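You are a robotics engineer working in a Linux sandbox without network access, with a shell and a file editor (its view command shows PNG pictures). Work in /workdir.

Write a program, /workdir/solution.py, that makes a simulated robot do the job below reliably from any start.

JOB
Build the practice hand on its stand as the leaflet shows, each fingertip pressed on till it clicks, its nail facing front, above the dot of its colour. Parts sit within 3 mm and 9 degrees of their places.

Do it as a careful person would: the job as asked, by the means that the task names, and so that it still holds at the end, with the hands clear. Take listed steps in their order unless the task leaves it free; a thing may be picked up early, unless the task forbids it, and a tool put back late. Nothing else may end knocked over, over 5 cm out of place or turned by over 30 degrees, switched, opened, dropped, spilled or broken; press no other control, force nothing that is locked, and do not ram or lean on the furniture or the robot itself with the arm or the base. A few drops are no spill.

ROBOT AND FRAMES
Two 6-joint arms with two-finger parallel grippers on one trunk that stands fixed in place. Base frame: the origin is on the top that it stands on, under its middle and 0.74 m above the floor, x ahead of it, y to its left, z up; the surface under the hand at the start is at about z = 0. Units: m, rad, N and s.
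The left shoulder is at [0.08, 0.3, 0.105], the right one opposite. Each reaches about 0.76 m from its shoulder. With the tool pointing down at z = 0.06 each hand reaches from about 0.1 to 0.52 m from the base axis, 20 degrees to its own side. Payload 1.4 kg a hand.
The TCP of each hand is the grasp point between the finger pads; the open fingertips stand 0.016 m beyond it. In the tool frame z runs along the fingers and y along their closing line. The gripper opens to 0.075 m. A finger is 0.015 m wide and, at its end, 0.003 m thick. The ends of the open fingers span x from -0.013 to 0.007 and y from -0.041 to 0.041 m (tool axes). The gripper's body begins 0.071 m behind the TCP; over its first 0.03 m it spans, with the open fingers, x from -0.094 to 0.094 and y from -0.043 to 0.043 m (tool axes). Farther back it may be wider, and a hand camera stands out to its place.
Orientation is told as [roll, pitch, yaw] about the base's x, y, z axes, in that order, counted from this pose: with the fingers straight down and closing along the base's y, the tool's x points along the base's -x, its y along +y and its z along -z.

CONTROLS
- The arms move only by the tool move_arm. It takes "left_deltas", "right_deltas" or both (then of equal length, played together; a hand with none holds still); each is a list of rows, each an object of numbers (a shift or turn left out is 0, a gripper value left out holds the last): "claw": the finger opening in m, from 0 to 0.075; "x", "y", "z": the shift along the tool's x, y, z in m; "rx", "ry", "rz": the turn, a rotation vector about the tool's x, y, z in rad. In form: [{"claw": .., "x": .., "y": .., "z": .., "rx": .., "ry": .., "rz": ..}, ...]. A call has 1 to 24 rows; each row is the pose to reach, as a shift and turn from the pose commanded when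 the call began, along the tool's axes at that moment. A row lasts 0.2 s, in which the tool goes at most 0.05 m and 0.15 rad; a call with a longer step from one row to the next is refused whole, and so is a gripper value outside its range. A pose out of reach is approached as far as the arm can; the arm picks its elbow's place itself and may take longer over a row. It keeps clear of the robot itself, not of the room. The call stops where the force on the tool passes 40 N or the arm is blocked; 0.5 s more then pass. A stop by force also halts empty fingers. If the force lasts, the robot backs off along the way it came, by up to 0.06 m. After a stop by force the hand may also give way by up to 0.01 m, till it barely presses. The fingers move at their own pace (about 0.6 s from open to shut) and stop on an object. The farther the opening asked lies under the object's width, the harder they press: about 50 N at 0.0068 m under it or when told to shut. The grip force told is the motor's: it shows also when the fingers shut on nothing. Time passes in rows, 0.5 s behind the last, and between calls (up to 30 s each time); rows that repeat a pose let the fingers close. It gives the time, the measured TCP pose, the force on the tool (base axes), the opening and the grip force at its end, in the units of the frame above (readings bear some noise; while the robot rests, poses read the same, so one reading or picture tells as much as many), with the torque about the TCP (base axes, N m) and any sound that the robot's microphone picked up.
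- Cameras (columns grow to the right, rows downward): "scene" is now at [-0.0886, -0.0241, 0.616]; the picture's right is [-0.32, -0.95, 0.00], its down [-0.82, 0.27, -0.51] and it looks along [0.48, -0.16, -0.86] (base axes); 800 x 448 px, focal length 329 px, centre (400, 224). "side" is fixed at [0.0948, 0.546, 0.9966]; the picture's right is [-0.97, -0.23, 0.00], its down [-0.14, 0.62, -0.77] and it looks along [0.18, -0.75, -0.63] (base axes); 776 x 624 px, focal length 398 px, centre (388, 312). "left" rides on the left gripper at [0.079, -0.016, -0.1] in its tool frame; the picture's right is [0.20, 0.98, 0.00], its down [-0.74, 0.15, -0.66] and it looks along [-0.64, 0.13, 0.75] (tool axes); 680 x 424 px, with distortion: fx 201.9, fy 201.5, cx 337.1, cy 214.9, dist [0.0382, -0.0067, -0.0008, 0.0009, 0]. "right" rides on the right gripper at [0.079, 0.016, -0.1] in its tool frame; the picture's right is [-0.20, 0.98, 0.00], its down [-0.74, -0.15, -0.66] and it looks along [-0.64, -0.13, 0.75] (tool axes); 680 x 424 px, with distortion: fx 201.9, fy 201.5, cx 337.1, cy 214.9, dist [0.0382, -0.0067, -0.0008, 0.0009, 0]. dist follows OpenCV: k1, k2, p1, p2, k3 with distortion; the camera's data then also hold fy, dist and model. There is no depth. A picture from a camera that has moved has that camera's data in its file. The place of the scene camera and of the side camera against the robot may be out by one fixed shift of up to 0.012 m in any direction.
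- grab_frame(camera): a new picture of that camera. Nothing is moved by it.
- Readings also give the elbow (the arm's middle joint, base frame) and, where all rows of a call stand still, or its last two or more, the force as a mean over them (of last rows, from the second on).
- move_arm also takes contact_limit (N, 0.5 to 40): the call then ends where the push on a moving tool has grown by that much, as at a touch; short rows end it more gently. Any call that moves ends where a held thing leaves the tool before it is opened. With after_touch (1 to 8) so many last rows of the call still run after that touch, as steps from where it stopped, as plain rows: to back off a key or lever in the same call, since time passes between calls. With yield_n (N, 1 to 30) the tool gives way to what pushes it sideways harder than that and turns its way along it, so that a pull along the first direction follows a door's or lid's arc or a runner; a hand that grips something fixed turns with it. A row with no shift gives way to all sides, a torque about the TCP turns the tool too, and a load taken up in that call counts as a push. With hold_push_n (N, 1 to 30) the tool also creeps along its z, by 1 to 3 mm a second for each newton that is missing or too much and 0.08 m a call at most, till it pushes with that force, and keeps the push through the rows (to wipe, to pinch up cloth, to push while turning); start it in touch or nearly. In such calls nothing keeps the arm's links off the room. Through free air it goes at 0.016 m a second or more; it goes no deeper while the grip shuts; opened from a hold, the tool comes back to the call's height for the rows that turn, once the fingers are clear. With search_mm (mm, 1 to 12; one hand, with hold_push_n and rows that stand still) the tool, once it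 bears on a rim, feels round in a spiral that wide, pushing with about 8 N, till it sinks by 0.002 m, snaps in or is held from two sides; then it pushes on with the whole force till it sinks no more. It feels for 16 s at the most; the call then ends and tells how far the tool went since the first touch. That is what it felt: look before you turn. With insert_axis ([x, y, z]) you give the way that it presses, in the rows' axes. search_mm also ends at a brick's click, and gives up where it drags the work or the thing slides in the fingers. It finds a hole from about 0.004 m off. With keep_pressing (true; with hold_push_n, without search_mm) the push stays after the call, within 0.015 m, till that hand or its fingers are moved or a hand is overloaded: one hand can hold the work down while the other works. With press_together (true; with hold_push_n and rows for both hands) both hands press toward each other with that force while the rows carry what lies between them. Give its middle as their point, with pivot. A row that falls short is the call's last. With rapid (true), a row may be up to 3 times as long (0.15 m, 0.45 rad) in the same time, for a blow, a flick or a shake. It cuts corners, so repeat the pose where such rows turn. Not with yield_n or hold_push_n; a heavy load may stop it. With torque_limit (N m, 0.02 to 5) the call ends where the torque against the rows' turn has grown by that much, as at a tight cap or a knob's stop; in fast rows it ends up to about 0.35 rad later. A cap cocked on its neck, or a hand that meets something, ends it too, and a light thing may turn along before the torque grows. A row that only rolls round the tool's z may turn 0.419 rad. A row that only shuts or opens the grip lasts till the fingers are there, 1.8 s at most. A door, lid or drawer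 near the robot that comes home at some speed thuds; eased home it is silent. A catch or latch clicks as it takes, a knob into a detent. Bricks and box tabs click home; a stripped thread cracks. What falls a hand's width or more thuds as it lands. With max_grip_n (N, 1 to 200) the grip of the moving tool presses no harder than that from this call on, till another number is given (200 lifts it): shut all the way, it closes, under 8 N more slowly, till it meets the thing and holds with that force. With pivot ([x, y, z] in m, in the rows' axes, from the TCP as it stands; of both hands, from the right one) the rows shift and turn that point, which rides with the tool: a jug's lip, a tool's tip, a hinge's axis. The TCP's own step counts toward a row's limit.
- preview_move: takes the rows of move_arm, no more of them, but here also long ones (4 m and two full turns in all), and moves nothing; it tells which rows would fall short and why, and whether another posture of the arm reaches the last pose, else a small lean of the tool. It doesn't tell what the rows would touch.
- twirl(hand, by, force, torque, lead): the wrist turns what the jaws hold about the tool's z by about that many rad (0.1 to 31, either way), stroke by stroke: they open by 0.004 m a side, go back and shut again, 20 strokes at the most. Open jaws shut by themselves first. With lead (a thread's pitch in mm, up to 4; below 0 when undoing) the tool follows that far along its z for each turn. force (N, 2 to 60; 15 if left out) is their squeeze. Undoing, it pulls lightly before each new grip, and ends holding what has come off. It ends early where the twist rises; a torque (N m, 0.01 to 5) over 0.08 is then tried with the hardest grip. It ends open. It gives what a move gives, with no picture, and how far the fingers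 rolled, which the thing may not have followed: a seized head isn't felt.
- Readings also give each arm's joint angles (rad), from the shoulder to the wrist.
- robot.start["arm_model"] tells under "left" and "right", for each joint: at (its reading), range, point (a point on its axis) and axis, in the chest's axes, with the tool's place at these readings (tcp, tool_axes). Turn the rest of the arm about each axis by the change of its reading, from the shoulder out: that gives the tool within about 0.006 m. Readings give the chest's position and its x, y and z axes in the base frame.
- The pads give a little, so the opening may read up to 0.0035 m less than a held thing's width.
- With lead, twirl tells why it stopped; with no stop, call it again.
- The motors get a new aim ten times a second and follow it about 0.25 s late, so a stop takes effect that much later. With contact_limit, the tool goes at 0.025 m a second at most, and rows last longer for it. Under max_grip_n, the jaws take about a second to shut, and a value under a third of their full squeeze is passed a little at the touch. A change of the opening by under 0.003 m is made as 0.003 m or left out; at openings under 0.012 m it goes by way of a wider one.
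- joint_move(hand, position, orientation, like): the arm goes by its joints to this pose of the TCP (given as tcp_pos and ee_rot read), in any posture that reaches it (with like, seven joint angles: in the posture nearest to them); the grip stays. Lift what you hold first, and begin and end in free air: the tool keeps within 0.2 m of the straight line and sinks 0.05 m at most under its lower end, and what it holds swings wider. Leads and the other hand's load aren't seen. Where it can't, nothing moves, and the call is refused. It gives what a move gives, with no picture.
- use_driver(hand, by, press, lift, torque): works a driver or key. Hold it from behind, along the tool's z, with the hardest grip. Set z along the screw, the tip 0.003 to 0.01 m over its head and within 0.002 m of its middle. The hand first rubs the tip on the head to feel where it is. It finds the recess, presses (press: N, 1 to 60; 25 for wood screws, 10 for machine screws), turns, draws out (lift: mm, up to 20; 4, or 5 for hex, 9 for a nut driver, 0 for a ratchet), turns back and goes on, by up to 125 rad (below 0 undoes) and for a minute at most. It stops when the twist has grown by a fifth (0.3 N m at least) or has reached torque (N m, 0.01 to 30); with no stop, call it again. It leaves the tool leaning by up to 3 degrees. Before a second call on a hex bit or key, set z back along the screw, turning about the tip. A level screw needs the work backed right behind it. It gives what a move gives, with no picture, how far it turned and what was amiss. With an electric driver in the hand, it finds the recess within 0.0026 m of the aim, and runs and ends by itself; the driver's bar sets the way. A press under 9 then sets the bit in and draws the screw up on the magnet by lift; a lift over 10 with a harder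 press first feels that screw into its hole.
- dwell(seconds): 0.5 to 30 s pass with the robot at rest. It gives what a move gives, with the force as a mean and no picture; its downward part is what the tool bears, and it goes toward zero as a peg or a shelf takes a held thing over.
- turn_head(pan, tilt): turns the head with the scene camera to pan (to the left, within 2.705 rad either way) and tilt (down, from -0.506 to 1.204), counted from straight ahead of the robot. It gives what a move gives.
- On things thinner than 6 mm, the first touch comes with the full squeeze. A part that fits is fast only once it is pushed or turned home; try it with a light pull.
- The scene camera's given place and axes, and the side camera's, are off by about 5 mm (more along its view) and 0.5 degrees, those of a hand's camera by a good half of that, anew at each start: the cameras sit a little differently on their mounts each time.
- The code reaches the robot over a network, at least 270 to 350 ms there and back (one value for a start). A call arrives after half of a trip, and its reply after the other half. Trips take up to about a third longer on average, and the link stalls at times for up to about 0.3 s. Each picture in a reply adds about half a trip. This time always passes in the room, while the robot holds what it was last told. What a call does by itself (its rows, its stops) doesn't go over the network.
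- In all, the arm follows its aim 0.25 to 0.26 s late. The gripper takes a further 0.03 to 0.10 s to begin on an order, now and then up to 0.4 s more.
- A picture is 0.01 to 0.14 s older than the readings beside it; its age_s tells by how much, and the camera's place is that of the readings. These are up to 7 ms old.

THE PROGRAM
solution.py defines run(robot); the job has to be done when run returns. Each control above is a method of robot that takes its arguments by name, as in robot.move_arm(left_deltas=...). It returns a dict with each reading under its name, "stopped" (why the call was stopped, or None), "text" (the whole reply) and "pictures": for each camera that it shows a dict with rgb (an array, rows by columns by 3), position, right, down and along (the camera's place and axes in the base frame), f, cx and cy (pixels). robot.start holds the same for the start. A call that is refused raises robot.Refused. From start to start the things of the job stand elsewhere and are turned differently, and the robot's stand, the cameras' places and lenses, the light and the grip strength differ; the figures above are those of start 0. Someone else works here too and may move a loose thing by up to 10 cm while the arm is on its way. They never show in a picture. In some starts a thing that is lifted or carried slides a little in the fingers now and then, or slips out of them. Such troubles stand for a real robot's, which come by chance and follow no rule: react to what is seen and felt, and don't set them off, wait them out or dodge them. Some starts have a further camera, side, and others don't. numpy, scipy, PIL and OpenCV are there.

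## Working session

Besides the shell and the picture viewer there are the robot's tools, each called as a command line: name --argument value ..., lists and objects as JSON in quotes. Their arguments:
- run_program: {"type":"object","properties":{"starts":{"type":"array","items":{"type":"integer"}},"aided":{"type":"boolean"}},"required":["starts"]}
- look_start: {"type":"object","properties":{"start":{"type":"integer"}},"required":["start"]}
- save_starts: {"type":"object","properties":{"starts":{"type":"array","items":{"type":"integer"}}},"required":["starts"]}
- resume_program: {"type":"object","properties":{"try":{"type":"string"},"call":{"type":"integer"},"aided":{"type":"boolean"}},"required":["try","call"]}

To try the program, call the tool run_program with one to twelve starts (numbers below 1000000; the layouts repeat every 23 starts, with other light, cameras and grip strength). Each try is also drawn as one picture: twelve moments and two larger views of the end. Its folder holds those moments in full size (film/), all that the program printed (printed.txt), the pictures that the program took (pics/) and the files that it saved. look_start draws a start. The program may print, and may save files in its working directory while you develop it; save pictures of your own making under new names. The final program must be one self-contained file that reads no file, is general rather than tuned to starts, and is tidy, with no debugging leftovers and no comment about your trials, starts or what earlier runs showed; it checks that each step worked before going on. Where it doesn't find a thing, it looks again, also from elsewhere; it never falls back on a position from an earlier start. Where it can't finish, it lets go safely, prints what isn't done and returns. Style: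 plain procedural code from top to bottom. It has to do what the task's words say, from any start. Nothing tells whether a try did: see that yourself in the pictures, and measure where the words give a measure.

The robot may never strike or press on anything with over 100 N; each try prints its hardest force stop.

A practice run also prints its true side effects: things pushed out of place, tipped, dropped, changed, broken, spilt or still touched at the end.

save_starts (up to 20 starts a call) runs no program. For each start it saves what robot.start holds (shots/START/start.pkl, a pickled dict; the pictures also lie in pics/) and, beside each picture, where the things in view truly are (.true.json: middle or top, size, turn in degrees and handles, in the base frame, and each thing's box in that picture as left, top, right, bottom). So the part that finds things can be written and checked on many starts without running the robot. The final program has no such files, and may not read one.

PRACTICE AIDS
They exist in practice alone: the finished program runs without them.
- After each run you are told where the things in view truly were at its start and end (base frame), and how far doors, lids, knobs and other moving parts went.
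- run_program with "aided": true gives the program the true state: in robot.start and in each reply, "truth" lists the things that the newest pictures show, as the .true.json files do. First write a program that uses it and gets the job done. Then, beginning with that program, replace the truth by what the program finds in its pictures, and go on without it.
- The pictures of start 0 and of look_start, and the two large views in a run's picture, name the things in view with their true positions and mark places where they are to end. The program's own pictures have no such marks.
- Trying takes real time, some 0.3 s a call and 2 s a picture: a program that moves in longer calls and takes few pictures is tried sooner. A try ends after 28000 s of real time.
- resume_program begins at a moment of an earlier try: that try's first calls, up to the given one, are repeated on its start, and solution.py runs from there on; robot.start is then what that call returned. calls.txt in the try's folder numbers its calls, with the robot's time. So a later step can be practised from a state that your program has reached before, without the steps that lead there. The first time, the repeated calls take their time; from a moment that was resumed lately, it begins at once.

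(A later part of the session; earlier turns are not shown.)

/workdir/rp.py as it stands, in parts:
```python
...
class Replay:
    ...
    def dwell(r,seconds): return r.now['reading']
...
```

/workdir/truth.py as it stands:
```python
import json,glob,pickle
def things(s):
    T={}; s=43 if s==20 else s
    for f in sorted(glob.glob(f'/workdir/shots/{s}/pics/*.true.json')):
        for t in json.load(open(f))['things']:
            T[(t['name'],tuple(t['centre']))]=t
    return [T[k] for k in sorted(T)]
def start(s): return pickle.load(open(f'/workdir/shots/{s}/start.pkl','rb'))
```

```bash
cd /workdir && cat src/e_shapes.py src/j_spots.py; cat xl.py; cat solution.py
```

```text
# ---------------------------------------------------------------- the things of the job (mm)
# A part's origin lies where it rests on its seat; z is up, -y its front, +x the thumb's side.
# A loft is a stack of rounded rectangles, each given as: z, half length, half width, corner radius, x, y.

FINGERS = {'thumb': (30, 10.75), 'index finger': (50, 9.0), 'long finger': (62, 9.0), 'ring finger': (50, 9.0), 'little finger': (34, 8.0)}
TIPS = {'red tip': (RED, 9.6), 'pink tip': (PINK, 8.1), 'yellow tip': (YELLOW, 8.1), 'teal tip': (TEAL, 8.1), 'blue tip': (BLUE, 7.67)}
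PLATES = {'leaflet': 24, 'stand': 24, 'finger holder': 16, 'palm holder': 20}
HOLDERS = ('finger holder', 'palm holder')
SOCKETS = dict(zip(FINGERS, [(61, 0, 50), (33, 0, 82), (11, 0, 82), (-11, 0, 82), (-33, 0, 82)]))
FINGER_GIRTH = [(0, 0.94), (0.1, 0.975), (0.33, 0.942), (0.58, 0.985), (0.85, 0.9), (1, 0.862)]
OVAL = 0.947
TIP_GIRTH = [(0, 0.978), (6, 0.995), (12, 0.993), (18, 0.935), (23, 0.765), (25.5, 0.52), (26.9, 0.11)]
NAIL = [(9, 3.0, -7.9, 0.55), (11, 5.95, -7.75, 1.9), (18, 7.05, -7.7, 3.05), (26, 6.65, -7.3, 2.65), (32, 4.95, -7.0, 1.25), (35, 2.5, -6.7, 0.2), (36, 0.8, -6.8, 0.2)]
WRIST = [(0, 28.8, 19.65), (1.5, 29.9, 20.45), (10.6, 29.15, 19.8), (22.2, 27.8, 18.85), (32.7, 27.6, 17.8), (42, 27.9, 17.0)]
PALM = [(0, 27.6, 16.9, 0), (5.7, 29.6, 16.75, 0.1), (19.2, 35.5, 16.4, 1.6), (40.4, 41.05, 15.6, 0), (61.7, 45.05, 14.9, 0), (79.8, 45.9, 12.9, 0.1), (82, 43.3, 10.7, 0)]
THUMB_BALL = [(8, 9.4, 9.4, 26.0), (17.3, 17.05, 14.9, 33.9), (32, 17.8, 14.0, 51.2), (42.2, 14.8, 12.6, 57.8), (50, 11.1, 10.9, 61.0)]
# Pegs: half length, half width, height; the holes for them are a little wider, and both are chamfered.
WRIST_TENON, PALM_TENON, PEG, STUD = (14.95, 9.95, -16), (13.9, 6.95, -20), (5.15, 4.0, -14), (3.85, 2.9, 9)
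HOLE_PLAY, HOLE_CHAMFER, PEG_CHAMFER = 0.33, 1.0, 0.7
# A jaw's cross sections: z, x of its back and front edge, thickness at the back and at the front.
JAW = np.array([(-66, -94, 7, 14, 26), (-49, -94, 6, 12, 26.5), (-36, -65, 6, 9, 20), (-27, -50, 6, 7, 15.5), (-9, -27, 6, 4.5, 6.5), (16, -6.5, 5, 2.8, 2.8)])

# Each part's place in the finished hand, in the leaflet's order: what it sits on, and where.
SEATS = {'wrist': ('stand', shift(0, 8 * MM, 0)), 'palm': ('wrist', shift(0, 0, 42 * MM)),
         **{name: ('palm', shift(*np.array(at) * MM)) for name, at in SOCKETS.items()},
         **{tip: (finger, shift(0, 0, FINGERS[finger][0] * MM)) for tip, finger in zip(TIPS, FINGERS)}}
# Where the parts are kept, unless they have been left lying about.
STORES = {'wrist': ('palm holder', shift(0, -55 * MM, 0)), 'palm': ('palm holder', shift(-12.6 * MM, 50 * MM, 4 * MM)),
          **{name: ('finger holder', shift(x * MM, 50 * MM, 2 * MM)) for name, x in zip(FINGERS, (-39, 78, 39, -78, 0))},
          **{name: ('finger holder', shift(x * MM, -50 * MM, 0)) for name, x in zip(TIPS, (0, 39, -78, 78, -39))}}


def loft(rows, x=0.0, y=0.0, z=0.0):
    return np.array([(*row, 0, 0)[:6] for row in rows], float) + [z, 0, 0, 0, x, y]


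def oblong(z, a, b, x=0.0, y=0.0):
    return ring(z, a, b, 0.3, x, y, n=1)


def peg_of(name):
    return STUD if name in TIPS else PEG if name in FINGERS else PALM_TENON if name == 'palm' else WRIST_TENON


def alike(name, T):
    """The poses in which a part looks and fits as it does at T."""
    return [T] if name in TIPS or name == 'palm' else [T, T @ spin(EZ, np.pi)]


def peg(size, z=0.0):
    a, b, height = size
    c = np.sign(height) * PEG_CHAMFER
    return STEEL, loft(sorted([(0, a, b, 1.0), (height - c, a, b, 1.0), (height, a - abs(c), b - abs(c), 0.4)]), z=z)


def hole(size, around, x, y, z):
    play = 2 * HOLE_PLAY if around == GREY else HOLE_PLAY
    a, b, facing = size[0] + play, size[1] + play, 1 if size[2] < 0 else -1
    return [(HOLE, around, oblong(z - facing * HOLE_CHAMFER, a, b, x, y)[::facing], 1),
            (HOLE, around, oblong(z, a + HOLE_CHAMFER, b + HOLE_CHAMFER, x, y)[::facing], -1)]


def built(lofts, marks=(), extra=(), facets=6):
    pieces = [(colour, np.vstack([ring(*row, n=facets if row[3] > 2 else 2) for row in rows[k:k + 2]]))
              for colour, rows in lofts if colour is not None for k in range(len(rows) - 1)]
    shape = solid(pieces + list(extra), marks)
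    shape['lofts'] = [rows * MM for _, rows in lofts]
    for key, points in (('hull', shape['bulk']), ('coloured', np.vstack([points for colour, points in pieces + list(extra) if colour != STEEL]))):
        shape[key] = points[ConvexHull(points).vertices]
    shape['blur'] = np.diag(np.r_[[0.12 * MM] * 3, [0.15 * MM / shape['radius']] * 3] ** 2)
    return shape


def stand_shape():
    marks = hole(WRIST_TENON, PURPLE, 0, 8, 0) + [(WHITE, PURPLE, oblong(0, 71.1, 12.1, 0, -36), 0)]
    marks += [(colour, WHITE, ring(0, 8.5, 8.5, 8.5, x, -36), 0) for (colour, _), (x, _, _) in zip(TIPS.values(), SOCKETS.values())]
    return built([(PURPLE, loft([(-22, 75, 55, 12.2), (-1, 75, 55, 12.2), (0, 74, 54, 11.2)]))], marks)


def on_leaflet(points):
    """Points of the sheet (x, height) on its leaning board; its drawing of the stand's dots lies where the stand has them."""
    return np.c_[points[:, 0], 0.528 * points[:, 1] - 0.040, points[:, 1]]


def leaflet_shape():
    marks = [(colour, WHITE, on_leaflet(ring(0, 8, 7, 7, x, 7)), 0) for (colour, _), x in zip(TIPS.values(), (57, 32, 12, -8.5, -29))]
    marks += [(PURPLE, WHITE, on_leaflet(ring(0, 68.5, 44.5, 9, 1.5, 37.5)), 0)]
    shape = built([(WHITE, loft([(-24, 210, 97, 1, -123, 44.4), (241, 210, 3, 1, -123, 90.4)]))], marks)
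    return dict(shape, blur=np.diag(doubt(2, 1) ** 2))


def holder_shape(name):
    kept = {part: T[:2, 3] / MM for part, (on, T) in STORES.items() if on == name}
    pins = [(GREY, loft([(0, 2.6, 1.8, 0.5), (7, 2.6, 1.8, 0.5)], *at)) for part, at in kept.items() if part in TIPS]
    holes = [mark for part, at in kept.items() if part not in TIPS for mark in hole(peg_of(part), GREY, *at, 0)]
    return built([(GREY, loft([(0.8 - PLATES[name], 100, 120, 10), (0, 100, 120, 10)]))] + pins, holes)


def wrist_shape():
    return built([(SKIN, loft([(z, a, b, b * 0.999) for z, a, b in WRIST])), peg(WRIST_TENON)], hole(PALM_TENON, SKIN, 0, 0, 42))


def palm_shape():
    lofts = [(SKIN, loft([(z, a, b, b * 0.985, x) for z, a, b, x in rows])) for rows in (PALM, THUMB_BALL)]
    return built(lofts + [peg(PALM_TENON)], [mark for at in SOCKETS.values() for mark in hole(PEG, SKIN, *at)])


def finger_shape(length, girth):
    body = loft([(t * length, girth * s, girth * s * OVAL, girth * s * OVAL) for t, s in FINGER_GIRTH])
    return built([(SKIN, body), peg(PEG), peg(STUD, length)], facets=5)


def tip_shape(colour, girth):
    body = loft([(z, 8 * s, 8 * s * OVAL, 8 * s * OVAL) for z, s in TIP_GIRTH]) * np.r_[1, [girth / 8] * 5]
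    t = np.array([-1, -1, -0.67, -0.33, 0, 0.33, 0.67, 1, 1])
    back = np.r_[0.6, np.zeros(7), 0.6]
    nail = np.vstack([np.c_[t * w * girth / 8, (y + curl * t * t + back) * girth / 8, z + 0 * t] for z, w, y, curl in NAIL]) * MM
    nail_room = loft([(z, w, 0.45 * w, 0.45 * w, 0, y + 0.45 * w) for z, w, y, _ in NAIL]) * np.r_[1, [girth / 8] * 5]
    return built([(SKIN, body), (None, nail_room)], hole(STUD, SKIN, 0, 0, 0), [(colour, nail)], facets=5)


def jaw_shape(side):
    rims = [np.array([(back, 0, z), (front, 0, z), (back, thin, z), (front, thick, z)]) * [MM, side * MM, MM] for z, back, front, thin, thick in JAW]
    return solid([(DARK, np.vstack(rims[k:k + 2])) for k in range(len(rims) - 1)])


SHAPES = {'leaflet': leaflet_shape(), 'stand': stand_shape(), 'finger holder': holder_shape('finger holder'), 'palm holder': holder_shape('palm holder'),
          'wrist': wrist_shape(), 'palm': palm_shape(), **{name: finger_shape(*size) for name, size in FINGERS.items()},
          **{name: tip_shape(*look) for name, look in TIPS.items()}}
JAWS = {side: jaw_shape(side) for side in (-1, 1)}
GRIPPER = solid([(DARK, np.array([(x, y, z) for x in (-94, 9) for y in (-65, 65) for z in (-61, -200)]) * MM)])


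# ---------------------------------------------------------------- finding parts that lie about

def unexplained(job, view):
    """How much each pixel looks like a part that is not known yet; nan where a known thing could look the same."""
    add_known(job, view)
    nails = np.max([view['like'][colour] for colour, _ in TIPS.values()], 0) * ~grown(view['colour'] == PURPLE, 3)
    masked = grown(np.isin(view['colour'], (WHITE, *HUES)), 3) | (view['free'] == 0)
    return np.where(masked, np.float32('nan'), np.maximum(view['like'][SKIN], nails))


def find_spots(job, shots):
    """Lumps within reach at which the pictures agree on a part's colours, the surest first."""
    grid = np.array([level_grid((0.3, 0), 0.9, 0.005, z)[:, 90:280] for z in (0.012, 0.028, 0.045, 0.065)])
    votes = np.zeros((2,) + grid.shape[:-1], np.float32)
    for view in revisit(job, shots):
        image = unexplained(job, view)
        seen = seen_at(view, grid, np.where(np.isnan(image), image, cv2.dilate(np.nan_to_num(image), np.ones((3, 3), np.uint8))))
        weight = ramp(norm(grid - view['camera'][:3, 3]), 0.9, 0.5) * ~np.isnan(seen)
        votes += [weight * np.nan_to_num(seen), weight]
    reached = np.min([norm(grid - FOOT[hand][:3, 3]) for hand in HANDS], 0) < 0.72
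    share, spots = reached * votes[0] / (votes[1] + 1), []
    while share.max() > 0.45:
        at = np.unravel_index(share.argmax(), share.shape)
        labels = ndimage.label(share > 0.8 * share[at], np.ones((3, 3, 3)))[0]
        lump = grid[labels == labels[at]]
        middle = lump.mean(0)
        spots.append(dict(middle=middle, radius=np.clip(norm(lump - middle).max(), 0.02, 0.08), share=share[at]))
        share[norm((grid - middle)[..., :2]) < spots[-1]['radius'] + 0.02] = 0
    return spots


def tangent_planes(view, image, spot):
    """Planes through the camera (outward normal, offset, weight) that touch the blob which a view shows at a spot."""
    local = carry(inverse(view['camera']), spot['middle'])
    uv, reach = pixels(view, local), spot['radius'] / max(local[2], 0.05) * view['f'][0]
    labels, count = ndimage.label(grown(np.nan_to_num(image) > 0.4, 1))
    v, u = np.nonzero(np.nan_to_num(image) > 0.4)
    votes = np.bincount(labels[v, u], norm(np.c_[u, v] - uv) < 0.8 * reach, count + 1)
    blob = np.c_[u, v][votes[labels[v, u]] > max(0.2 * votes.max(), 6)]
    if not len(blob):
        return np.zeros((0, 5))
    angles = np.arange(0, 360, 22.5) * DEG
    ways = np.c_[np.cos(angles), np.sin(angles)]
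    touch = blob[(blob @ ways.T).argmax(0)]
    rays = rays_at(view, touch + 0.5 * ways)
    normals = unit(np.c_[ways, -(ways * rays[:, :2]).sum(1)]) @ view['camera'][:3, :3].T
    free = ~grown(np.isnan(image), 2)[touch[:, 1], touch[:, 0]]
    return np.c_[normals, normals @ view['camera'][:3, 3], np.full(len(ways), 1 / (0.0008 + 0.005 * norm(local)))][free]


def ground_at(job, place):
    """The height of what a loose part would rest on there."""
    tops = [PLATES[name] * MM for name in known(job) if name in ('stand', *HOLDERS)
            and distance(SHAPES[name]['lofts'][:1], carry(inverse(where(job, name)), place[None]) * [1, 1, 0] - 0.005 * EZ) < 0]
    return max(tops, default=0.0)


def touching_poses(name, planes, ground, turns):
    """For each turn of a part, the place at which it best touches the planes and the ground, and the misfit."""
    coloured, whole = (SHAPES[name][key].astype(np.float32) for key in ('coloured', 'hull'))
    normals, weights = np.vstack([planes[:, :3], -EZ]), np.r_[planes[:, 4], 1 / 0.001]
    reach = [(normal @ turns).astype(np.float32) @ points.T for normal, points in zip(normals, [coloured] * len(planes) + [whole])]
    left, weight = np.r_[planes[:, 3], -ground] - np.array([each.max(1) for each in reach]).T, np.ones((len(turns), 1))
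    for _ in range(3):
        weighted = (weight * weights ** 2)[..., None] * normals
        places = np.linalg.solve(weighted.transpose(0, 2, 1) @ normals + np.eye(3), weighted.transpose(0, 2, 1) @ left[..., None])[..., 0]
        errors = (left - places @ normals.T) * weights
        weight = 1 / (1 + errors ** 2 / 4)
    return places, np.log1p(errors ** 2 / 4).mean(1)


def guesses_for(job, name, planes, ground):
    """The different poses in which a part fits best between the planes, as (misfit, name, pose)."""
    random = job['random']
    turns = Rotation.from_quat(random.normal(size=(5000, 4))).as_matrix()
    for spread in (0.12, 0.04):
        best = turns[touching_poses(name, planes, ground, turns)[1].argsort()[:300]]
        turns = np.vstack([best, np.repeat(best, 9, 0) @ Rotation.from_rotvec(random.normal(0, spread, (2700, 3))).as_matrix()])
    places, misfits = touching_poses(name, planes, ground, turns)
    guesses = []
    while len(guesses) < 12 and np.isfinite(misfits.min()):
        k = misfits.argmin()
        guesses.append((misfits[k], name, pose(turns[k], places[k])))
        for T in alike(name, guesses[-1][2]):
            misfits[np.einsum('nij,ij->n', turns, T[:3, :3]) > 1 + 2 * np.cos(28 * DEG)] = np.inf
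    return guesses


def close_shots(job, target, sides, least=0.12):
    """Pictures of a target from these sides, by the hand that gets nearest."""
    def nearest(hand, side):
        tried = ((distance, viewpoint(job, hand, target, distance, side)) for distance in least + np.array([0, 0.03, 0.06, 0.1, 0.15, 0.21, 0.28]))
        return next((each for each in tried if each[1] is not None), (1, None))

    ways = {hand: [nearest(hand, side) for side in sides(unit((FOOT[hand][:3, 3] - target) * [1, 1, 0]))] for hand in HANDS}
    hand, shots = min(HANDS, key=lambda hand: sum(distance for distance, _ in ways[hand])), []
    for _, q in ways[hand]:
        if q is not None and attempt(travel, job, hand, q):
            shots.append(take_shot(job, hand))
    return shots


def identify(job, spot, shots):
    """Find out which of the missing parts lies at a spot, and how."""
    planes = [np.zeros((0, 5))]
    for view in revisit(job, shots):
        fit_view(job, view, tries=3)
        planes.append(tangent_planes(view, unexplained(job, view), spot))
    planes = np.vstack(planes)
    if len(planes) < 20:
        return None
    guesses = [each for name in missing(job) for each in guesses_for(job, name, planes, ground_at(job, spot['middle']))]
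    guesses.sort(key=lambda each: each[0])
    guesses = [(name, None, T) for misfit, name, T in guesses[:24] if misfit < 1.5 * guesses[0][0] + 0.1]
    shares, poses = try_guesses(job, shots, guesses, doubt(2.5, 9))
    if shares.max() < 0.42:
        return None
    name = guesses[shares.argmax()][0]
    put(job, name, None, poses[shares.argmax()], doubt(2, 3))
    return name


def missing(job):
    return [name for name in SEATS if name not in known(job)]


def find_loose(job, shots):
    """Have a close look at each lump of the parts' colours, till no part is missing."""
    seen, guard = [], [post(*where(job, 'stand')[:2, 3], 0, 0.25, 0.07)] * bool(job['tried'])
    while missing(job) and len(seen) < 10:
        spots = find_spots(job, shots)
        job['room'] = guard + [post(*spot['middle'][:2], 0, 0.04 + spot['radius'], spot['radius']) for spot in spots if spot['share'] > 0.6]
        fresh = [spot for spot in spots if all(norm(spot['middle'] - place) > 0.015 for place in seen)]
        if not fresh:
            break
        seen.append(fresh[0]['middle'])
        close = close_shots(job, seen[-1], lambda home: [EZ] + [unit(EZ + turn(EZ * angle) @ home) for angle in (1.2, 0, -1.2)])
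        name = identify(job, fresh[0], close)
        if name in FINGERS:
            T = where(job, name)
            ends = [unit(end * T[:3, 2] + 0.45 * EZ) for end in (1, -1) if end * T[2, 2] > -0.5]
            find_roll(job, close + close_shots(job, T[:3, 3], lambda _: ends), name)
    job['room'] = job['room'][len(guard):] * bool(missing(job))


def map_clutter(job, shots):
    """Map how high the dark and the strongly coloured things reach that are no part of the job."""
    levels = np.array([0.025, 0.05, 0.08, 0.11, 0.14, 0.18])
    grid = np.array([level_grid((0, 0), 50 * CELL, CELL, z) for z in levels])
    votes = np.zeros((2,) + grid.shape[:-1])
    for view in revisit(job, shots):
        add_known(job, view)
        foreign = ((view['like'][WHITE] < -4.5) | (view['depth'] > 0.4)) & (view['like'][SKIN] < 0.2)
        seen = seen_at(view, grid, (foreign & (view['colour'] < 0)).astype(np.float32))
        votes += [seen > 0.5, seen <= 0.5]
    robot = [norm((grid - foot[:3, 3])[..., :2]) for foot in (np.eye(4), *FOOT.values())]
    filled = np.cumprod((votes[0] > 1) & (votes[1] < 0.3 * votes[0]) & (np.min(robot, 0) > 0.13), 0)
    job['clutter'] = (filled * levels[:, None, None]).max(0).astype(np.float32)
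    for drop in (0.01, 0.04, 0.08):
        job['clutter'] = np.maximum(job['clutter'], cv2.dilate(job['clutter'], np.ones((3, 3), np.uint8)) - drop)
"experiment helpers: logging wrappers"
import sys; sys.path.insert(0,'/workdir')
exec(open('/workdir/dv.py').read())
import truth as TR
NV=[0]; CALLS=[0]; T0=time.process_time()
class Spy:
    def __init__(s,r): s.r=r; s.start=r.start; s.Refused=r.Refused; s.lastpic=None; s.truth=None
    def __getattr__(s,k):
        f=getattr(s.r,k)
        def g(**a):
            CALLS[0]+=1; r=f(**a)
            if k=='grab_frame': s.lastpic=r['pictures'][a['camera']]; s.truth=r.get('truth')
            else:
                extra=[l for l in r['text'].split('\n') if l and not l.startswith(('left_','right_','chest','clock','head','right joints allow','left joints allow','stops so far'))]
                if extra or r['stopped']: print('   ! call',CALLS[0],k,r['stopped'],extra)
            return r
        return g
def state(job): return deepcopy({k:v for k,v in job.items() if k not in('robot','reading')})
def mm(v): return ' '.join('%.1f'%(x*1e3) for x in v)
def short(n): return n[:3]+n[5:6].strip()
def jpg(p): return dict(p,rgb=cv2.imencode('.png',p['rgb'])[1])
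def terr(job,name):
    "error of a held part against the truth, relative to a plate in view"
    T=job['robot'].truth or []
    for ref in('stand','finger holder','palm holder'):
        r=[t for t in T if TN.get(t['name'])==ref]; c=[t for t in T if TN.get(t['name'])==name or TN.get(t['name'])=='finger' and name in('ring finger','index finger')]
        if r and c:
            P=where(job,ref); H=SHAPES[name]['hull']; mid=(H.min(0)+H.max(0))/2; est=carry(inverse(P)@where(job,name),mid)
            if norm(est[:2])>.17: continue
            Q=pose(turn(EZ*r[0]['yaw']*DEG),[*r[0]['centre'][:2],PLATES[ref]*MM]); t=min(c,key=lambda t:norm(carry(inverse(Q),np.array(t['centre']))-est))
            R=(inverse(P)@where(job,name))[:3,:3]; yaw=(np.arctan2(R[1,0],R[0,0])/DEG-(t['yaw']-r[0]['yaw'])+90)%180-90
            return ' ERR %s tilt %.0f/%d yaw %.0f'%(mm(est-carry(inverse(Q),np.array(t['centre']))),np.arccos(R[2,2])/DEG,t['tilt'],yaw)
    return ''
_look=look
def look(job,hand,names=None,tries=1,tag=''):
    before={n:inverse(camera_of(job,hand))@where(job,n) for n in known(job)}; pre=state(job)
    v=_look(job,hand,names,tries); NV[0]+=1; os.makedirs('views',exist_ok=True)
    held=job['arms'][hand]['holds']; f=sys._getframe(1)
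    tag=tag or (f.f_back.f_code.co_name+'?' if f.f_code.co_name in('make_sure','check_hold') else f.f_code.co_name)
    print('  look',NV[0],tag,' '.join('%s %.0f'%(short(n),100*x['support']) for n,x in v['lines'].items() if len(x['uv'])>25),'' if held is None else '| '+mm(offset(before[held],inverse(v['camera'])@where(job,held)))+terr(job,held))
    cv2.imwrite('views/%03d.jpg'%NV[0],draw(v,v['lines'],3,(200,70,280,220),'%d %s'%(NV[0],tag)))
    pickle.dump(dict(pic=jpg(job['robot'].lastpic),state=state(job),pre=pre,hand=hand,tag=tag),open('views/%03d.pkl'%NV[0],'wb'))
    return v
def checkpoint(job,name,**more):
    pickle.dump((state(job),more),open(f'cp_{name}.pkl','wb')); 
def resume(robot,path):
    job,more=pickle.load(open(path,'rb')); job['robot']=Spy(robot); note(job,robot.start if 'right_tcp_pos' in robot.start else robot.dwell(seconds=.5)); return job,more
def desc(G): return 't%.0f p%.0f'%(np.degrees(np.arctan2((-G[2,0]),-G[2,2])),np.degrees(np.arctan2(-G[0,1],G[1,1])))
def pdesc(p): return 'SEAT' if p['final'] else str(p['on'])[:1]+('sock' if p['socket'] else 'up' if p['seat'][2,2]>.9 else 'lie')
def F(job,h):
    r=job['reading']; return np.array(r.get(h+'_mean force',r[h+'_wrist_force']))
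def FT(job,h): return 'F '+' '.join('%.0f'%x for x in F(job,h))+' gap %.1f'%(job['arms'][h]['gap']*1e3)
def start_of(robot): return int(os.getcwd().split('start')[-1])
def wrap(name,after):
    f=globals()[name]
    def g(*a,**k):
        c=CALLS[0]; r=f(*a,**k); after(r,CALLS[0]-c,*a,**k); return r
    g.__name__=name; globals()[name]=g
def cpu(): return 'cpu %.0f call %d'%(time.process_time()-T0,CALLS[0])
wrap('trim',lambda r,c,job,h,rid,goal,*a:print('    trim',c,mm(offset(goal,where(job,h)@rid))))
wrap('land',lambda r,c,job,h,n,on,S,aside:print('   land',mm(aside[:2]),':',mm(misfit(job,n,on,S)-np.eye(6)[2]*peg_length(n)),FT(job,h)))
wrap('push',lambda r,c,job,h,n,on,S,st:print('   push','wiggle %g'%st[0][2] if len(st)>8 else '%.1f %gN'%(st[-1][0]*1e3,st[-1][1]),':',mm(r),FT(job,h)))
wrap('let_go',lambda r,c,job,h,n,pl:print('RESULT',n,pdesc(pl),n in job['done'],mm(offset(SEATS[n][1] if pl['final'] else pl['seat'],job['things'][n]['pose'])),cpu()))
wrap('plan_moves',lambda P,c,job,n:print('PLAN',n,' > '.join(h[0].upper()+' '+desc(g['tool'])+' '+pdesc(p) for h,g,p in P)+' %.1f'%P[0][2]['total'] if P else 'NONE',cpu()))
wrap('identify',lambda n,c,job,spot,shots:print('IDENT',n,spot['middle'],len(shots),'' if n is None else 'tilt %.0f'%(np.arccos(where(job,n)[2,2])/DEG),cpu()))
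wrap('search_near',lambda r,c,job,v,n,sp:print('   search',n,r))
wrap('check_things',lambda r,c,job,shots,n:print('CHECK missing',missing(job),cpu()))
wrap('grasp',lambda r,c,job,h,n,g:print('   grasped',FT(job,h),'of %.1f'%(g['width']*1e3)))
def attempt(step,*d):
    try: step(*d)
    except Exception as e:
        import traceback; tb=traceback.extract_tb(e.__traceback__)
        print('TROUBLE',repr(e),'>'.join('%s:%d'%(f.name,f.lineno) for f in tb if f.name not in('g','attempt','require')),cpu()); NT[0]+=1
        if NT[0]>MAXT or 'robot' in type(e).__module__.lower() and 'Refused' not in repr(e): raise SystemExit
        return False
    return True
NT=[0]; MAXT=5
_new_job=new_job
def new_job(robot): return _new_job(Spy(robot))
_mp=move_part
def move_part(job,hand,name,grip,place):
    checkpoint(job,'%d'%CALLS[0],move=(hand,name,grip,place)); _mp(job,hand,name,grip,place)
_ov=overview
def overview(job):
    checkpoint(job,'%d'%CALLS[0]); sh=_ov(job); pickle.dump((state(job),[dict(s,picture=jpg(s['picture'])) for s in sh]),open('survey%d.pkl'%job['surveys'],'wb')); return sh
_press=press
def press(job,hand,name):
    on,S=SEATS[name]; a=misfit(job,name,on,S); fork=dict(job,**deepcopy({k:job[k] for k in('arms','things','cov','random')})); shake(fork,on); look(fork,hand,tag='engaged'); print('   engaged',mm(a),'seen',mm(misfit(fork,name,on,S)))
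    _press(job,hand,name)
def logged(main):
    def run(robot):
        out=sys.stdout; sys.stdout=open('log.txt','w',buffering=1)
        try: main(robot)
        except SystemExit: pass
        except Exception:
            import traceback; traceback.print_exc(file=sys.stdout)
        print('END',cpu()); sys.stdout=out
    return run
exec(open('/workdir/xl.py').read())
run=logged(run)
```

```bash
cd /workdir && cat src/j_find.py src/j_plates.py; cat dv.py t16.py rs.py ed.py lg.py; ls runs | tail -30
```

```text
# ---------------------------------------------------------------- finding things

SURVEYS = {hand: [np.array([swivel * SIDE[hand], -0.1, 1.3, 1.5, 0.55 * side * SIDE[hand], -1.95 * side * SIDE[hand]])
                  for swivel, side in ((1.3, 1), (0.6, 1), (-0.1, 1), (-0.75, 1), (-0.5, -1), (0.4, -1))] for hand in HANDS}


def rise(job, hand):
    """Lift the tool straight up, to above everything on the table."""
    now, q = where(job, hand), joints_of(job, hand)
    across = turn(EZ * q[0])[:, 1]
    height = np.linspace(0, max(0.34 - now[2, 3], 0), 12)[1:]
    follow(job, hand, backward(foot_of(job, hand), np.array([pose(turn(-across * 3.6 * h) @ now[:3, :3], now[:3, 3] + h * EZ) for h in height])))


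def swing_to(job, hand, goal):
    """Go from one high posture to another, with the jaws kept up on the way."""
    path = between(joints_of(job, hand), goal, 0.04)[1:]
    path[:-1, 3] = np.minimum(path[:-1, 3], 1.1 + 0.25 * abs(path[:-1, 5]))
    follow(job, hand, path)


def viewpoint(job, hand, target, distance, side):
    """Joint angles that show the target to the hand's camera from about that side (a unit vector); None if there are none."""
    random, count = job['random'], 1200
    back = unit(side + random.normal(0, 0.15, (count, 3)))
    ray = unit(np.c_[random.uniform(-0.5, 0.5, count), random.uniform(-0.55, 0, count), np.ones(count)])

    def axes(z, other):
        x = unit(np.cross(other, z))
        return np.stack([x, np.cross(z, x), z], -1)

    cameras = np.tile(np.eye(4), (count, 1, 1))
    cameras[:, :3, :3] = axes(-back, random.normal(size=(count, 3))) @ axes(ray, EY).transpose(0, 2, 1)
    cameras[:, :3, 3] = target + distance * back
    q = backward(foot_of(job, hand), cameras @ inverse(mount_of(job, hand)))
    room = room_for(job, hand, q, carried_balls(job, hand, job['arms'][hand]['gap']), surroundings(job, hand))
    cost = 2 * norm(back - side) + norm((q - joints_of(job, hand)) * JOINT_REACH) + 0.5 * norm(ray - unit(EZ - 0.25 * EY))
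    return q[np.where(room > FREE, cost, np.inf).argmin()] if (room > FREE).any() else None


# ---------------------------------------------------------------- maps of the table

def level_grid(middle, half, step, z):
    t = np.arange(-half, half + step / 2, step)
    return np.stack(np.broadcast_arrays(middle[0] + t, middle[1] + t[:, None], z), -1)


def add_known(job, view):
    """Note in a view how far the known things are at each pixel, and which colour they have there."""
    h, w = view['valid'].shape
    uv = np.stack(np.meshgrid(np.arange(0.5, w, 2), np.arange(0.5, h, 2)), -1)
    depth, colour, _ = cast_all(scene_in_camera(job, view['hand']), rays_at(view, uv.reshape(-1, 2)))
    depth, colour = (cv2.resize(x.reshape(uv.shape[:2]).astype(np.float32), (w, h), interpolation=cv2.INTER_NEAREST) for x in (depth.clip(0, 9), colour))
    view.update(colour=colour, free=np.where(grown(colour == DARK, 6) | (view['valid'] < 3), np.float32(0), depth))


def grown(mask, by):
    return cv2.dilate(mask.astype(np.uint8), cv2.getStructuringElement(cv2.MORPH_ELLIPSE, (2 * by + 1,) * 2)) > 0


def seen_at(view, points, image):
    """The values of an image where points of the base frame show in a view; nan where they are hidden."""
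    local = carry(inverse(view['camera']), points)
    uv = pixels(view, local).clip(-9, 9999)
    return np.where((sample(view['free'], uv) > local[..., 2] - 0.004) & (local[..., 2] > 0.02), sample(image, uv), np.float32('nan'))


def patch_mean(layer, step, x, y, a, b):
    """For each cell of a map, the mean over a patch of half sides a, b that lies at x, y from it."""
    x, y, a, b = (round(value / step) for value in (x, y, a, b))
    return cv2.warpAffine(cv2.blur(layer, (2 * a + 1, 2 * b + 1)), np.float32([[1, 0, -x], [0, 1, -y]]), layer.shape)


def best_places(grid, layers, pattern, angles, count):
    """Slide and turn a pattern over maps on a grid; gives its best places as (score, pose)."""
    n, step, scores = len(grid), grid[0, 1, 0] - grid[0, 0, 0], []
    for angle in angles:
        M = cv2.getRotationMatrix2D(((n - 1) / 2,) * 2, angle, 1)
        score = pattern([cv2.warpAffine(layer, M, (n, n)) for layer in layers], step)
        scores.append(cv2.warpAffine(score, M, (n, n), flags=cv2.WARP_INVERSE_MAP | cv2.INTER_LINEAR))
    best, places = np.max(scores, 0), []
    for _ in range(count):
        at = np.unravel_index(best.argmax(), best.shape)
        places.append((best[at], pose(turn(EZ * DEG * angles[np.argmax([score[at] for score in scores])]), grid[at])))
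        best[norm(grid - grid[at]) < 0.12] = -np.inf
    return places


# ---------------------------------------------------------------- finding the leaflet, the stand and the holders

def dots_pattern(layers, step):
    return np.mean([patch_mean(layer, step, x * MM, -36 * MM, 0.004, 0.004) for layer, (x, _, _) in zip(layers, SOCKETS.values())], 0)


def holder_pattern(layers, step):
    """Four straight edges that are darker on their inner side, and nothing but grey and skin between them."""
    light, shown, foreign = layers
    score = -1.5 * patch_mean(foreign, step, 0, 0, 0.09, 0.11)
    for axis, out, along in ((1, 0.105, 0.11), (0, 0.125, 0.09)):
        rise, askew = (np.roll(light, -1, k) - np.roll(light, 1, k) for k in (axis, 1 - axis))
        sure = np.roll(shown, -1, axis) * np.roll(shown, 1, axis) > 0.99
        for side in (-1, 1):
            edge = np.where(sure, ramp(side * rise - 2 * abs(askew), 0.02, 0.1), np.float32(0.2))
            edge = cv2.dilate(edge, np.ones((1, 5) if axis else (5, 1), np.uint8))
            score += patch_mean(edge, step, *((side * out, 0, 0, along) if axis else (0, side * out, along, 0))) / 4
    return score


def sight_plates(job, view):
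    """Places at which a view seems to show a holder or a row of dots, with the names that they could have."""
    add_known(job, view)
    grid = level_grid(view['camera'][:3, 3], 0.56, 0.004, PLATES['stand'] * MM)
    dots = [np.nan_to_num(seen_at(view, grid, view['like'][colour]), nan=0.1) for colour, _ in TIPS.values()]
    stands = best_places(grid, dots, dots_pattern, range(0, 360, 6), 2)
    grid = grid * [1, 1, 0.4]
    light = view['like'][WHITE] / 4
    foreign = np.max([ramp(light, -0.2, -0.1), ramp(light, -1.0, -1.2), ramp(view['depth'], 0.15, 0.25)], 0) * ~grown(view['like'][SKIN] > 0.3, 1)
    layers = [np.nan_to_num(seen_at(view, grid, image)) for image in (light, np.ones_like(light), foreign)]
    holders = best_places(grid, layers, holder_pattern, range(0, 180, 4), 3)
    sightings = [(score, T, HOLDERS) for score, T in holders]
    for score, T in stands:
        drawn_palm = seen_at(view, carry(T, on_leaflet(np.linspace((-25, 43), (45, 43), 15) * MM)), view['like'][SKIN])
        sightings.append((score, T, ('stand', 'leaflet') if np.nan_to_num(drawn_palm).mean() > 0.3 else ('stand',)))
    return [dict(score=score, pose=T, names=names, local=carry(inverse(view['camera']), T[:3, 3])) for score, T, names in sightings if score > 0.4]


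def agreed(sightings, name, taken):
    """The sightings of a plate that agree best on one place which is not taken yet."""
    sightings = [each for each in sightings if name in each['names'] and all(norm(each['pose'][:2, 3] - T[:2, 3]) > 0.11 for T in taken)]
    fold, groups = 2 if name in HOLDERS else 1, []
    for lead in sightings:
        offsets = [offset(lead['pose'], each['pose']) for each in sightings]
        groups.append([lead] + [each for each, d in zip(sightings, offsets) if each is not lead and norm(d[:2]) < 0.085 and np.cos(fold * d[5]) > np.cos(fold * 0.3)])
    return max(groups, key=lambda group: sum(each['score'] - 0.4 for each in group) + group[0]['score'], default=[])


def fit_all(job, shots, names=None):
    for view in revisit(job, shots):
        fit_view(job, view, names)


def find_plates(job, shots, names):
    """Find these plates in the pictures, and set the arms' cameras right by them."""
    sightings = [dict(each, shot=k) for k, view in enumerate(revisit(job, shots)) for each in sight_plates(job, view)]
    found = []
    for name in names:
        group = agreed(sightings, name, [where(job, other) for other in known(job) if other in PLATES])
        if len(group) > (name != 'leaflet'):
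            put(job, name, None, pose(group[0]['pose'][:3, :3], [*group[0]['pose'][:2, 3], PLATES[name] * MM]), doubt(40, 6, 0.05, 0.1))
            found += [dict(each, name=name) for each in group]
    for k, view in enumerate(revisit(job, shots)):
        for each in [each for each in found if each['shot'] == k]:
            T = inverse(camera_of(job, view['hand'])) @ where(job, each['name'])
            noise = 0.007 ** 2 * np.eye(3) + 0.01 * np.outer(each['local'], each['local'])
            correct(job, T[:3, :3] @ slopes_in_camera(job, view['hand'], each['name'])[:3], each['local'] - T[:3, 3], noise)
    fit_all(job, shots)


def tell_holders(job, shots):
    """The holders look alike, also when turned round: their sockets and the parts in them tell which is which."""
    places = [where(job, name) @ shift(0, 0, -PLATES[name] * MM) for name in HOLDERS]
    tries = [(name, T @ spin(EZ, half) @ shift(0, 0, PLATES[name] * MM)) for name in HOLDERS for T in places for half in (0, np.pi)]
    counts = [0] * len(tries)
    for view in revisit(job, shots):
        gripper = scene_in_camera(job, view['hand'])[-3:]
        for k, (name, T) in enumerate(tries):
            T = inverse(view['camera']) @ T
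            bare, parts = [(SHAPES[name], T)] + gripper, [(SHAPES[part], T @ S) for part, (on, S) in STORES.items() if on == name]
            counts[k] = counts[k] + np.array([backing(view, bare, 0)] + [backing(view, parts + bare, n) for n in range(len(parts))])
    merit = np.reshape([np.maximum(share_of(each) - 0.2, 0).sum() for each in counts], (2, 2, 2))
    swapped = int(merit[0, 1].max() + merit[1, 0].max() > merit[0, 0].max() + merit[1, 1].max())
    for k, name in enumerate(HOLDERS):
        put(job, name, None, tries[4 * k + 2 * (k ^ swapped) + merit[k, k ^ swapped].argmax()][1], doubt(4, 1, 0.05, 0.1))


def expected_place(job, name):
    """Where a part should be: what it rides on, its pose there and the spread of that."""
    if name not in job['placed']:
        return *STORES[name], IN_SOCKET
    on, seat = SEATS[name]
    return (on, seat, IN_SOCKET) if name in job['done'] else (on, seat @ shift(0, 0, 0.004), doubt(0.5, 2, height=2))


def filling(view, placed, k):
    """At how many points only placed shape k would show its colours in a view, and at how many they do show."""
    shape, T = placed[k]
    points = carry(T, np.vstack([shape['centre'] + (shape['coloured'] - shape['centre']) * t for t in (0.3, 0.6, 0.9)]))
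    uv = pixels(view, points)
    uv = uv[(points[:, 2] > 0.02) & in_picture(view, uv, 4)]
    _, colour, owner = cast_all(placed, rays_at(view, uv))
    telling = (owner == k) & (colour != STEEL) & (colour != cast_all(placed[:k] + placed[k + 1:], rays_at(view, uv))[1])
    shown = sum((sample(view['like'][c], uv[telling & (colour == c)]) > 0.3).sum() for c in np.unique(colour[telling]))
    return np.array([telling.sum(), shown]) * 100 / len(points)


def check_things(job, shots, names):
    """Forget those of these things that the pictures do not bear out."""
    fit_all(job, shots)
    order, counts = known(job), 0
    for view in revisit(job, shots):
        placed = scene_in_camera(job, view['hand'])
        counts = counts + np.array([(filling if name in job['placed'] else backing)(view, placed, order.index(name)) for name in names])
    for name, (count, shown) in zip(names, counts):
        gone = shown + 4 < 0.3 * count if name in job['placed'] else shown < 0.25 * (count + 10)
        if gone or job['things'][name]['on'] not in (None, *known(job)):
            forget(job, name)
"dev loader: execs src pieces + drawing helpers"
import glob,pickle,sys,time,json,os
for _f in sorted(glob.glob('/workdir/src/*.py')): exec(compile(open(_f).read(),_f,'exec'))
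np.set_printoptions(precision=3,suppress=True,linewidth=220)
def draw(view,lines,z=2,crop=None,txt=None):
    im=(np.clip(view['rgb'][:,:,::-1]*.85,0,1)**.8*255).astype(np.uint8)
    x0=y0=0
    if crop is not None:
        x0,y0,w,h=[int(c) for c in crop]; x0=int(np.clip(x0,0,im.shape[1]-w)); y0=int(np.clip(y0,0,im.shape[0]-h)); im=im[y0:y0+h,x0:x0+w]
    im=cv2.resize(im,None,fx=z,fy=z,interpolation=cv2.INTER_CUBIC)
    for l in (lines.values() if isinstance(lines,dict) else lines):
        for i,uv in enumerate(l['uv']):
            c=(0,220,0) if 'weight' not in l or l['weight'][i]>.2 else (0,0,255)
            p=((uv-[x0,y0]+0.5)*z-0.5)
            if z>=2.5: cv2.circle(im,(int(p[0]*16),int(p[1]*16)),12,c,-1,cv2.LINE_AA,4)
            else: cv2.circle(im,(int(round(p[0])),int(round(p[1]))),0,c,-1)
    if txt is not None: cv2.putText(im,str(txt),(5,20),0,0.55,(0,0,255),2)
    return im
def tile(ims,n,path):
    ims=list(ims)
    while len(ims)%n: ims.append(ims[0]*0)
    cv2.imwrite(path,np.vstack([np.hstack(ims[i:i+n]) for i in range(0,len(ims),n)]))
TN={'hand stand':'stand','practice little finger':'little finger','practice finger':'finger','practice long finger':'long finger','practice thumb':'thumb','wrist piece':'wrist','palm piece':'palm','finger holder':'finger holder','palm holder':'palm holder',**{c+' fingertip':c+' tip' for c in('red','pink','yellow','teal','blue')}}
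def true_poses(things):
    "upright things only are right"
    out={}
    for t in things:
        n=TN.get(t['name'])
        if 'leaflet' in t['name']: out['leaflet']=pose(turn(EZ*t['yaw']*DEG),[*t['centre'][:2],.024])@shift(.123,-.0444,0)
        if n is None: continue
        c=np.array(t['centre']); R=turn(EZ*t['yaw']*DEG)
        z=PLATES[n]*MM if n in PLATES else t['foot_top_z'][0]+(0 if n in TIPS else .016 if n=='wrist' else .02 if n=='palm' else .014)
        T=pose(R,[c[0],c[1],z])
        if n=='palm': T=T@shift(-0.0126,0,0)
        if n=='finger': out.setdefault('_f',[]).append(T)
        elif t['tilt']<12: out[n]=T
    if 'finger holder' in out:
        for T in out.get('_f',[]): out['index finger' if (inverse(out['finger holder'])@T)[0,3]>0 else 'ring finger']=T
    out.pop('_f',0)
    return out
def seed_truth(job,things,spread=1.):
    TP=true_poses(things)
    for n in PLATES:
        if n in TP: put(job,n,None,TP[n],doubt(spread,spread/2,0.05,0.1))
    for n,T in TP.items():
        if n in PLATES: continue
        on,S=STORES[n]
        if on not in TP: continue
        if norm((TP[on]@S)[:3,3]-T[:3,3])<.004: put(job,n,on,S,doubt(.4,1.5,.7,.2))
        else: put(job,n,None,T,doubt(1.5,3,5 if n=='wrist' else 1,1))
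exec(open('/workdir/rp.py').read())
ORDER=['wrist','palm','thumb','little finger','ring finger','index finger','long finger','red tip','blue tip','teal tip','pink tip','yellow tip']
def stand_at(job,h,q): job['arms'][h].update(read=q-misreading(job['arms'][h]),sag=0*q,way=0*q)
def desc(G): return 't%.0f p%.0f'%(np.degrees(np.arctan2((-G[2,0]),-G[2,2])),np.degrees(np.arctan2(-G[0,1],G[1,1])))
def pdesc(p): return 'SEAT' if p['final'] else p['on'][:1]+('sock' if p['socket'] else 'up' if p['seat'][2,2]>.9 else 'lie')
def loaded(s):
    job,shots=pickle.load(open(f'st/{s}b.pkl','rb')); TP=true_poses(TR.things(s))
    job.update(tried=[],placed=set(),done=set())
    for h in HANDS: stand_at(job,h,PARKED[h]); job['arms'][h].setdefault('refused',[])
    for n in STORES:
        if job['things'][n]['pose'] is None and n in TP: put(job,n,None,where(job,'stand')@inverse(TP['stand'])@TP[n],doubt(1,1))
    return job
if __name__=='__main__':
  for s in eval(sys.argv[1]):
    job=loaded(s); out=[]; t00=time.time()
    for n in ORDER:
        t0=time.time(); P=plan_moves(job,n)
        if len(P)!=1 or P[0][2]['total']>3: out.append('   %s%s: '%(n,' (loose %.0f)'%(np.arccos(where(job,n)[2,2])/DEG) if job['things'][n]['on'] is None else '')+(' > '.join(h[0].upper()+' '+desc(g['tool'])+' '+pdesc(p) for h,g,p in P)+' %.1f'%P[0][2]['total'] if P else 'NONE')+' %.0fs'%(time.time()-t0))
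        put(job,n,*SEATS[n],IN_SOCKET)
    print(s,'%.0fs'%(time.time()-t00)); print('\n'.join(out),flush=True)
"shots from a run's pics"
exec(open('/workdir/t16.py').read().split("if __name__")[0])
def shots_of(run,lo,hi,job):
    grabs=[int(l.split()[0]) for l in open(f'runs/{run}/calls.txt') if 'grab_frame' in l]
    files=sorted(glob.glob(f'runs/{run}/pics/*.png')); files=[f for f in files if not os.path.basename(f).startswith('000')]
    assert len(files)==len(grabs),(len(files),len(grabs))
    out=[]
    for c,f in zip(grabs,files):
        if lo<=c<=hi:
            p=json.load(open(f[:-3]+'json')); p['rgb']=cv2.imread(f)[:,:,::-1].copy(); h=f.split('_')[-1][:-4]
            read=backward(FOOT[h],camera_as_told(p)@inverse(MOUNT[h]))
            out.append(dict(hand=h,picture=p,stance=dict(read=read,sag=sag(read),way=np.zeros(6),gap=job['arms'][h]['gap'])))
    return out
def show(job,shots,path,n=3,z=1,crop=None):
    ims=[]
    for v in revisit(job,shots):
        fork=dict(job,**deepcopy({k:job[k] for k in('arms','things','cov')})); fit_view(fork,v); ims.append(draw(v,v['lines'],z,crop,' '.join('%s %.0f'%(k[:3],100*l['support']) for k,l in v['lines'].items() if k in PLATES)))
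    tile(ims,n,path)
def load_view(run,n,key='state'):
    d=pickle.load(open(f'runs/{run}/views/{n:03d}.pkl','rb')); job=d[key]; p=dict(d['pic'],rgb=cv2.imdecode(d['pic']['rgb'],1))
    return job,d['hand'],dict(hand=d['hand'],picture=p,stance=stance(job,d['hand']))
def last_view(run): return max(int(os.path.basename(f)[:3]) for f in glob.glob(f'runs/{run}/views/*.pkl'))
def last_cp(run,k=-1): return pickle.load(open(sorted(glob.glob(f'runs/{run}/cp_*.pkl'),key=lambda f:int(f.split('cp_')[1][:-4]))[k],'rb'))
def why(job,hand,q,balls=None):
    "what limits the room at q"
    balls=carried_balls(job,hand,job['arms'][hand]['gap']) if balls is None else balls
    obs=surroundings(job,hand); foot=foot_of(job,hand); q=q[None]
    names=[n for n in known(job) if not rides_on(job,n,hand)]; names+=['robot']*(len(obs)-len(names)-len(job['room'])-len(CAMERA_POLE))+['room']*len(job['room'])+['pole']*len(CAMERA_POLE)
    links,placed=arm_balls(foot,q),balls_at(forward(foot,q),balls); out={}
    for n,o in zip(names,obs):
        for t,b in(('grip',placed),('link',links[:,2:])):
            c=clearance([o],b)[0]
            if c<.03: out[n+'/'+t]=min(out.get(n+'/'+t,9),round(c*1e3,1))
    for t,b in(('grip',placed),('link',links[:,2:])):
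        c=(b[...,2]-b[...,3]-sample(job['clutter'],b[...,:2]/CELL+50)).min()
        if c<.03: out['clutter/'+t]=round(c*1e3,1)
    return round(room_for(job,hand,q,balls,obs)[0]*1e3,1),q[0].round(2),{k:float(v) for k,v in out.items()}
def cmap(job,path):
    im=cv2.resize((job['clutter']/.2*255).astype(np.uint8),None,fx=8,fy=8,interpolation=cv2.INTER_NEAREST); im=cv2.cvtColor(im,cv2.COLOR_GRAY2BGR)
    for n in known(job):
        p=carry(where(job,n),SHAPES[n]['hull'])[:,:2]/CELL*8+404
        cv2.polylines(im,[cv2.convexHull(p.astype(np.int32))],True,(0,255,0) if n in PLATES else (0,160,255),1)
    for f in (*FOOT.values(),np.eye(4)): cv2.circle(im,tuple((f[:2,3]/CELL*8+404).astype(int)),20,(255,0,0),1)
    im=im[::-1,300:]
    if path: cv2.imwrite(path,im)
    return im
def sub(f,a,b):
    f='/workdir/'+f; s=open(f).read(); assert s.count(a)==1,(f,a,s.count(a)); open(f,'w').write(s.replace(a,b))
def cut(f,a,b,new):
    f='/workdir/'+f; s=open(f).read(); i=s.index(a); j=s.index(b,i+1) if b else len(s); open(f,'w').write(s[:i]+new+s[j:])
"lg.py NNN [start]: compact summary of run logs"
import sys,glob,re
for d in sorted(glob.glob('/workdir/runs/%03d_start%s'%(int(sys.argv[1]),sys.argv[2] if len(sys.argv)>2 else '*')),key=lambda d:int(d.split('start')[-1])):
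    out=[]; cur=None
    for l in open(d+'/log.txt'):
        w=l.split()
        if not w or "['stops so far" in l: continue
        if l.startswith('PLAN'):
            p=l[5:].split(' cpu')[0]; cur=dict(t=p.replace(' finger','').replace(' tip','').replace(' SEAT',''),land=0,wig=0,x=''); out.append(cur)
        elif w[0]=='land' and cur: cur['land']+=1
        elif w[0]=='push' and cur:
            if w[1]=='wiggle': cur['wig']+=1
            elif w[2]!='2N': cur['press']=w[2]+'(%.0f,%.0f)'%(float(w[4]),float(w[5]))
        elif w[0]=='engaged' and cur: cur['x']+=' e%s/%s'%(w[3],w[10])
        elif w[0]=='search' and cur and w[-1]=='True': cur['x']+=' S!'
        elif w[0]=='!' :
            if 'snap' in l and cur: cur['x']+=' snap'
            else: out.append('\n   '+l.strip()[:200]+'\n'); 
        elif w[0] in('TROUBLE','Traceback','Not','END') or 'Error' in w[0]: out.append('\n   '+l.strip()[:260]+'\n')
        elif w[0]=='CHECK': out.append(l.split(' cpu')[0].replace('CHECK missing ','miss').replace("'",''))
        elif w[0]=='IDENT': out.append('ID '+l[6:].split('[')[0]+l.split(']')[1].split(' cpu')[0].replace(' tilt ','/').strip())
        elif w[0]=='The': out.append('BUILT')
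    print('##',d.split('/')[-1],'; '.join(o if isinstance(o,str) else o['t']+(' L%d'%o['land'] if o['land']>1 else '')+(' W%d'%o['wig'] if o['wig'] else '')+o['x']+' '+o.get('press','') for o in out).replace('\n; ','\n   ').replace('; \n','\n').replace(' ;',';').replace('\n   \n','\n').rstrip())
026_start19
026_start21
026_start22
026_start43
027_start19
027_start2
028_start19
028_start2
029_start19
030_start0
030_start1
030_start3
030_start4
031_start3
032_start1
033_start0
034_start0
034_start1
034_start3
034_start4
035_start10
035_start11
035_start12
035_start13
035_start5
035_start6
035_start7
035_start9
036_start10
036_start6
```

```bash
cd /workdir && cp solution.py old/stub_full.py && cat > solution.py <<'EOF'
def run(robot):
    robot.dwell(seconds=0.5)
EOF
```

```text
(no output)
```

run_program --starts '[0]'

```text
start 0: the program ran to its end; ended at 1 s after 1 calls; force stops 0; side effects: none; picture: runs/037_start0/film.png
truly, at the start (base frame, m): hand stand middle [0.213, -0.192, 0.012], turned 91.0 degrees; practice little finger middle [0.367, -0.513, 0.033], turned -100.0 degrees; wrist piece middle [0.19, 0.1, 0.031], turned -175.0 degrees; palm piece middle [0.377, 0.112, 0.055], turned -84.0 degrees; practice finger middle [0.38, -0.436, 0.041], turned -100.0 degrees; practice long finger middle [0.36, -0.551, 0.047], turned -100.0 degrees; practice finger middle [0.353, -0.589, 0.041], turned -100.0 degrees; practice thumb middle [0.406, -0.368, 0.027], turned 156.0 degrees; blue fingertip middle [0.274, -0.457, 0.034], turned -100.0 degrees; teal fingertip middle [0.254, -0.572, 0.034], turned -100.0 degrees; yellow fingertip middle [0.281, -0.419, 0.034], turned -100.0 degrees; pink fingertip middle [0.261, -0.534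, 0.034], turned -100.0 degrees; red fingertip middle [0.268, -0.496, 0.034], turned -100.0 degrees; finger holder middle [0.317, -0.504, 0.012], turned -100.0 degrees; palm holder middle [0.328, 0.108, 0.01], turned -84.0 degrees; purple t-shirt middle [0.449, -0.806, 0.046], its own corners (two of the hem, then the upper outer ends) [[0.547, -0.849, 0.002], [0.515, -0.83, 0.002], [0.545, -0.767, 0.031], [0.544, -0.78, 0.004]], the middle of its top edge [0.39, -0.785, 0.079], 12% lying open
truly, at the end (base frame, m): hand stand middle [0.213, -0.192, 0.012], turned 91.0 degrees; practice little finger middle [0.367, -0.513, 0.033], turned -100.0 degrees; wrist piece middle [0.19, 0.1, 0.031], turned -175.0 degrees; palm piece middle [0.377, 0.112, 0.055], turned -84.0 degrees; practice finger middle [0.38, -0.436, 0.041], turned -100.0 degrees; practice long finger middle [0.36, -0.551, 0.047], turned -100.0 degrees; practice finger middle [0.353, -0.589, 0.041], turned -100.0 degrees; practice thumb middle [0.406, -0.368, 0.027], turned 156.0 degrees; blue fingertip middle [0.274, -0.457, 0.034], turned -100.0 degrees; teal fingertip middle [0.254, -0.572, 0.034], turned -100.0 degrees; yellow fingertip middle [0.281, -0.419, 0.034], turned -100.0 degrees; pink fingertip middle [0.261, -0.534, 0.034], turned -100.0 degrees; red fingertip middle [0.268, -0.496, 0.034], turned -100.0 degrees; finger holder middle [0.317, -0.504, 0.012], turned -100.0 degrees; palm holder middle [0.328, 0.108, 0.01], turned -84.0 degrees; purple t-shirt middle [0.449, -0.806, 0.046], its own corners (two of the hem, then the upper outer ends) [[0.547, -0.849, 0.002], [0.515, -0.83, 0.002], [0.545, -0.767, 0.031], [0.544, -0.78, 0.004]], the middle of its top edge [0.39, -0.785,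 0.079], 12% lying open
```

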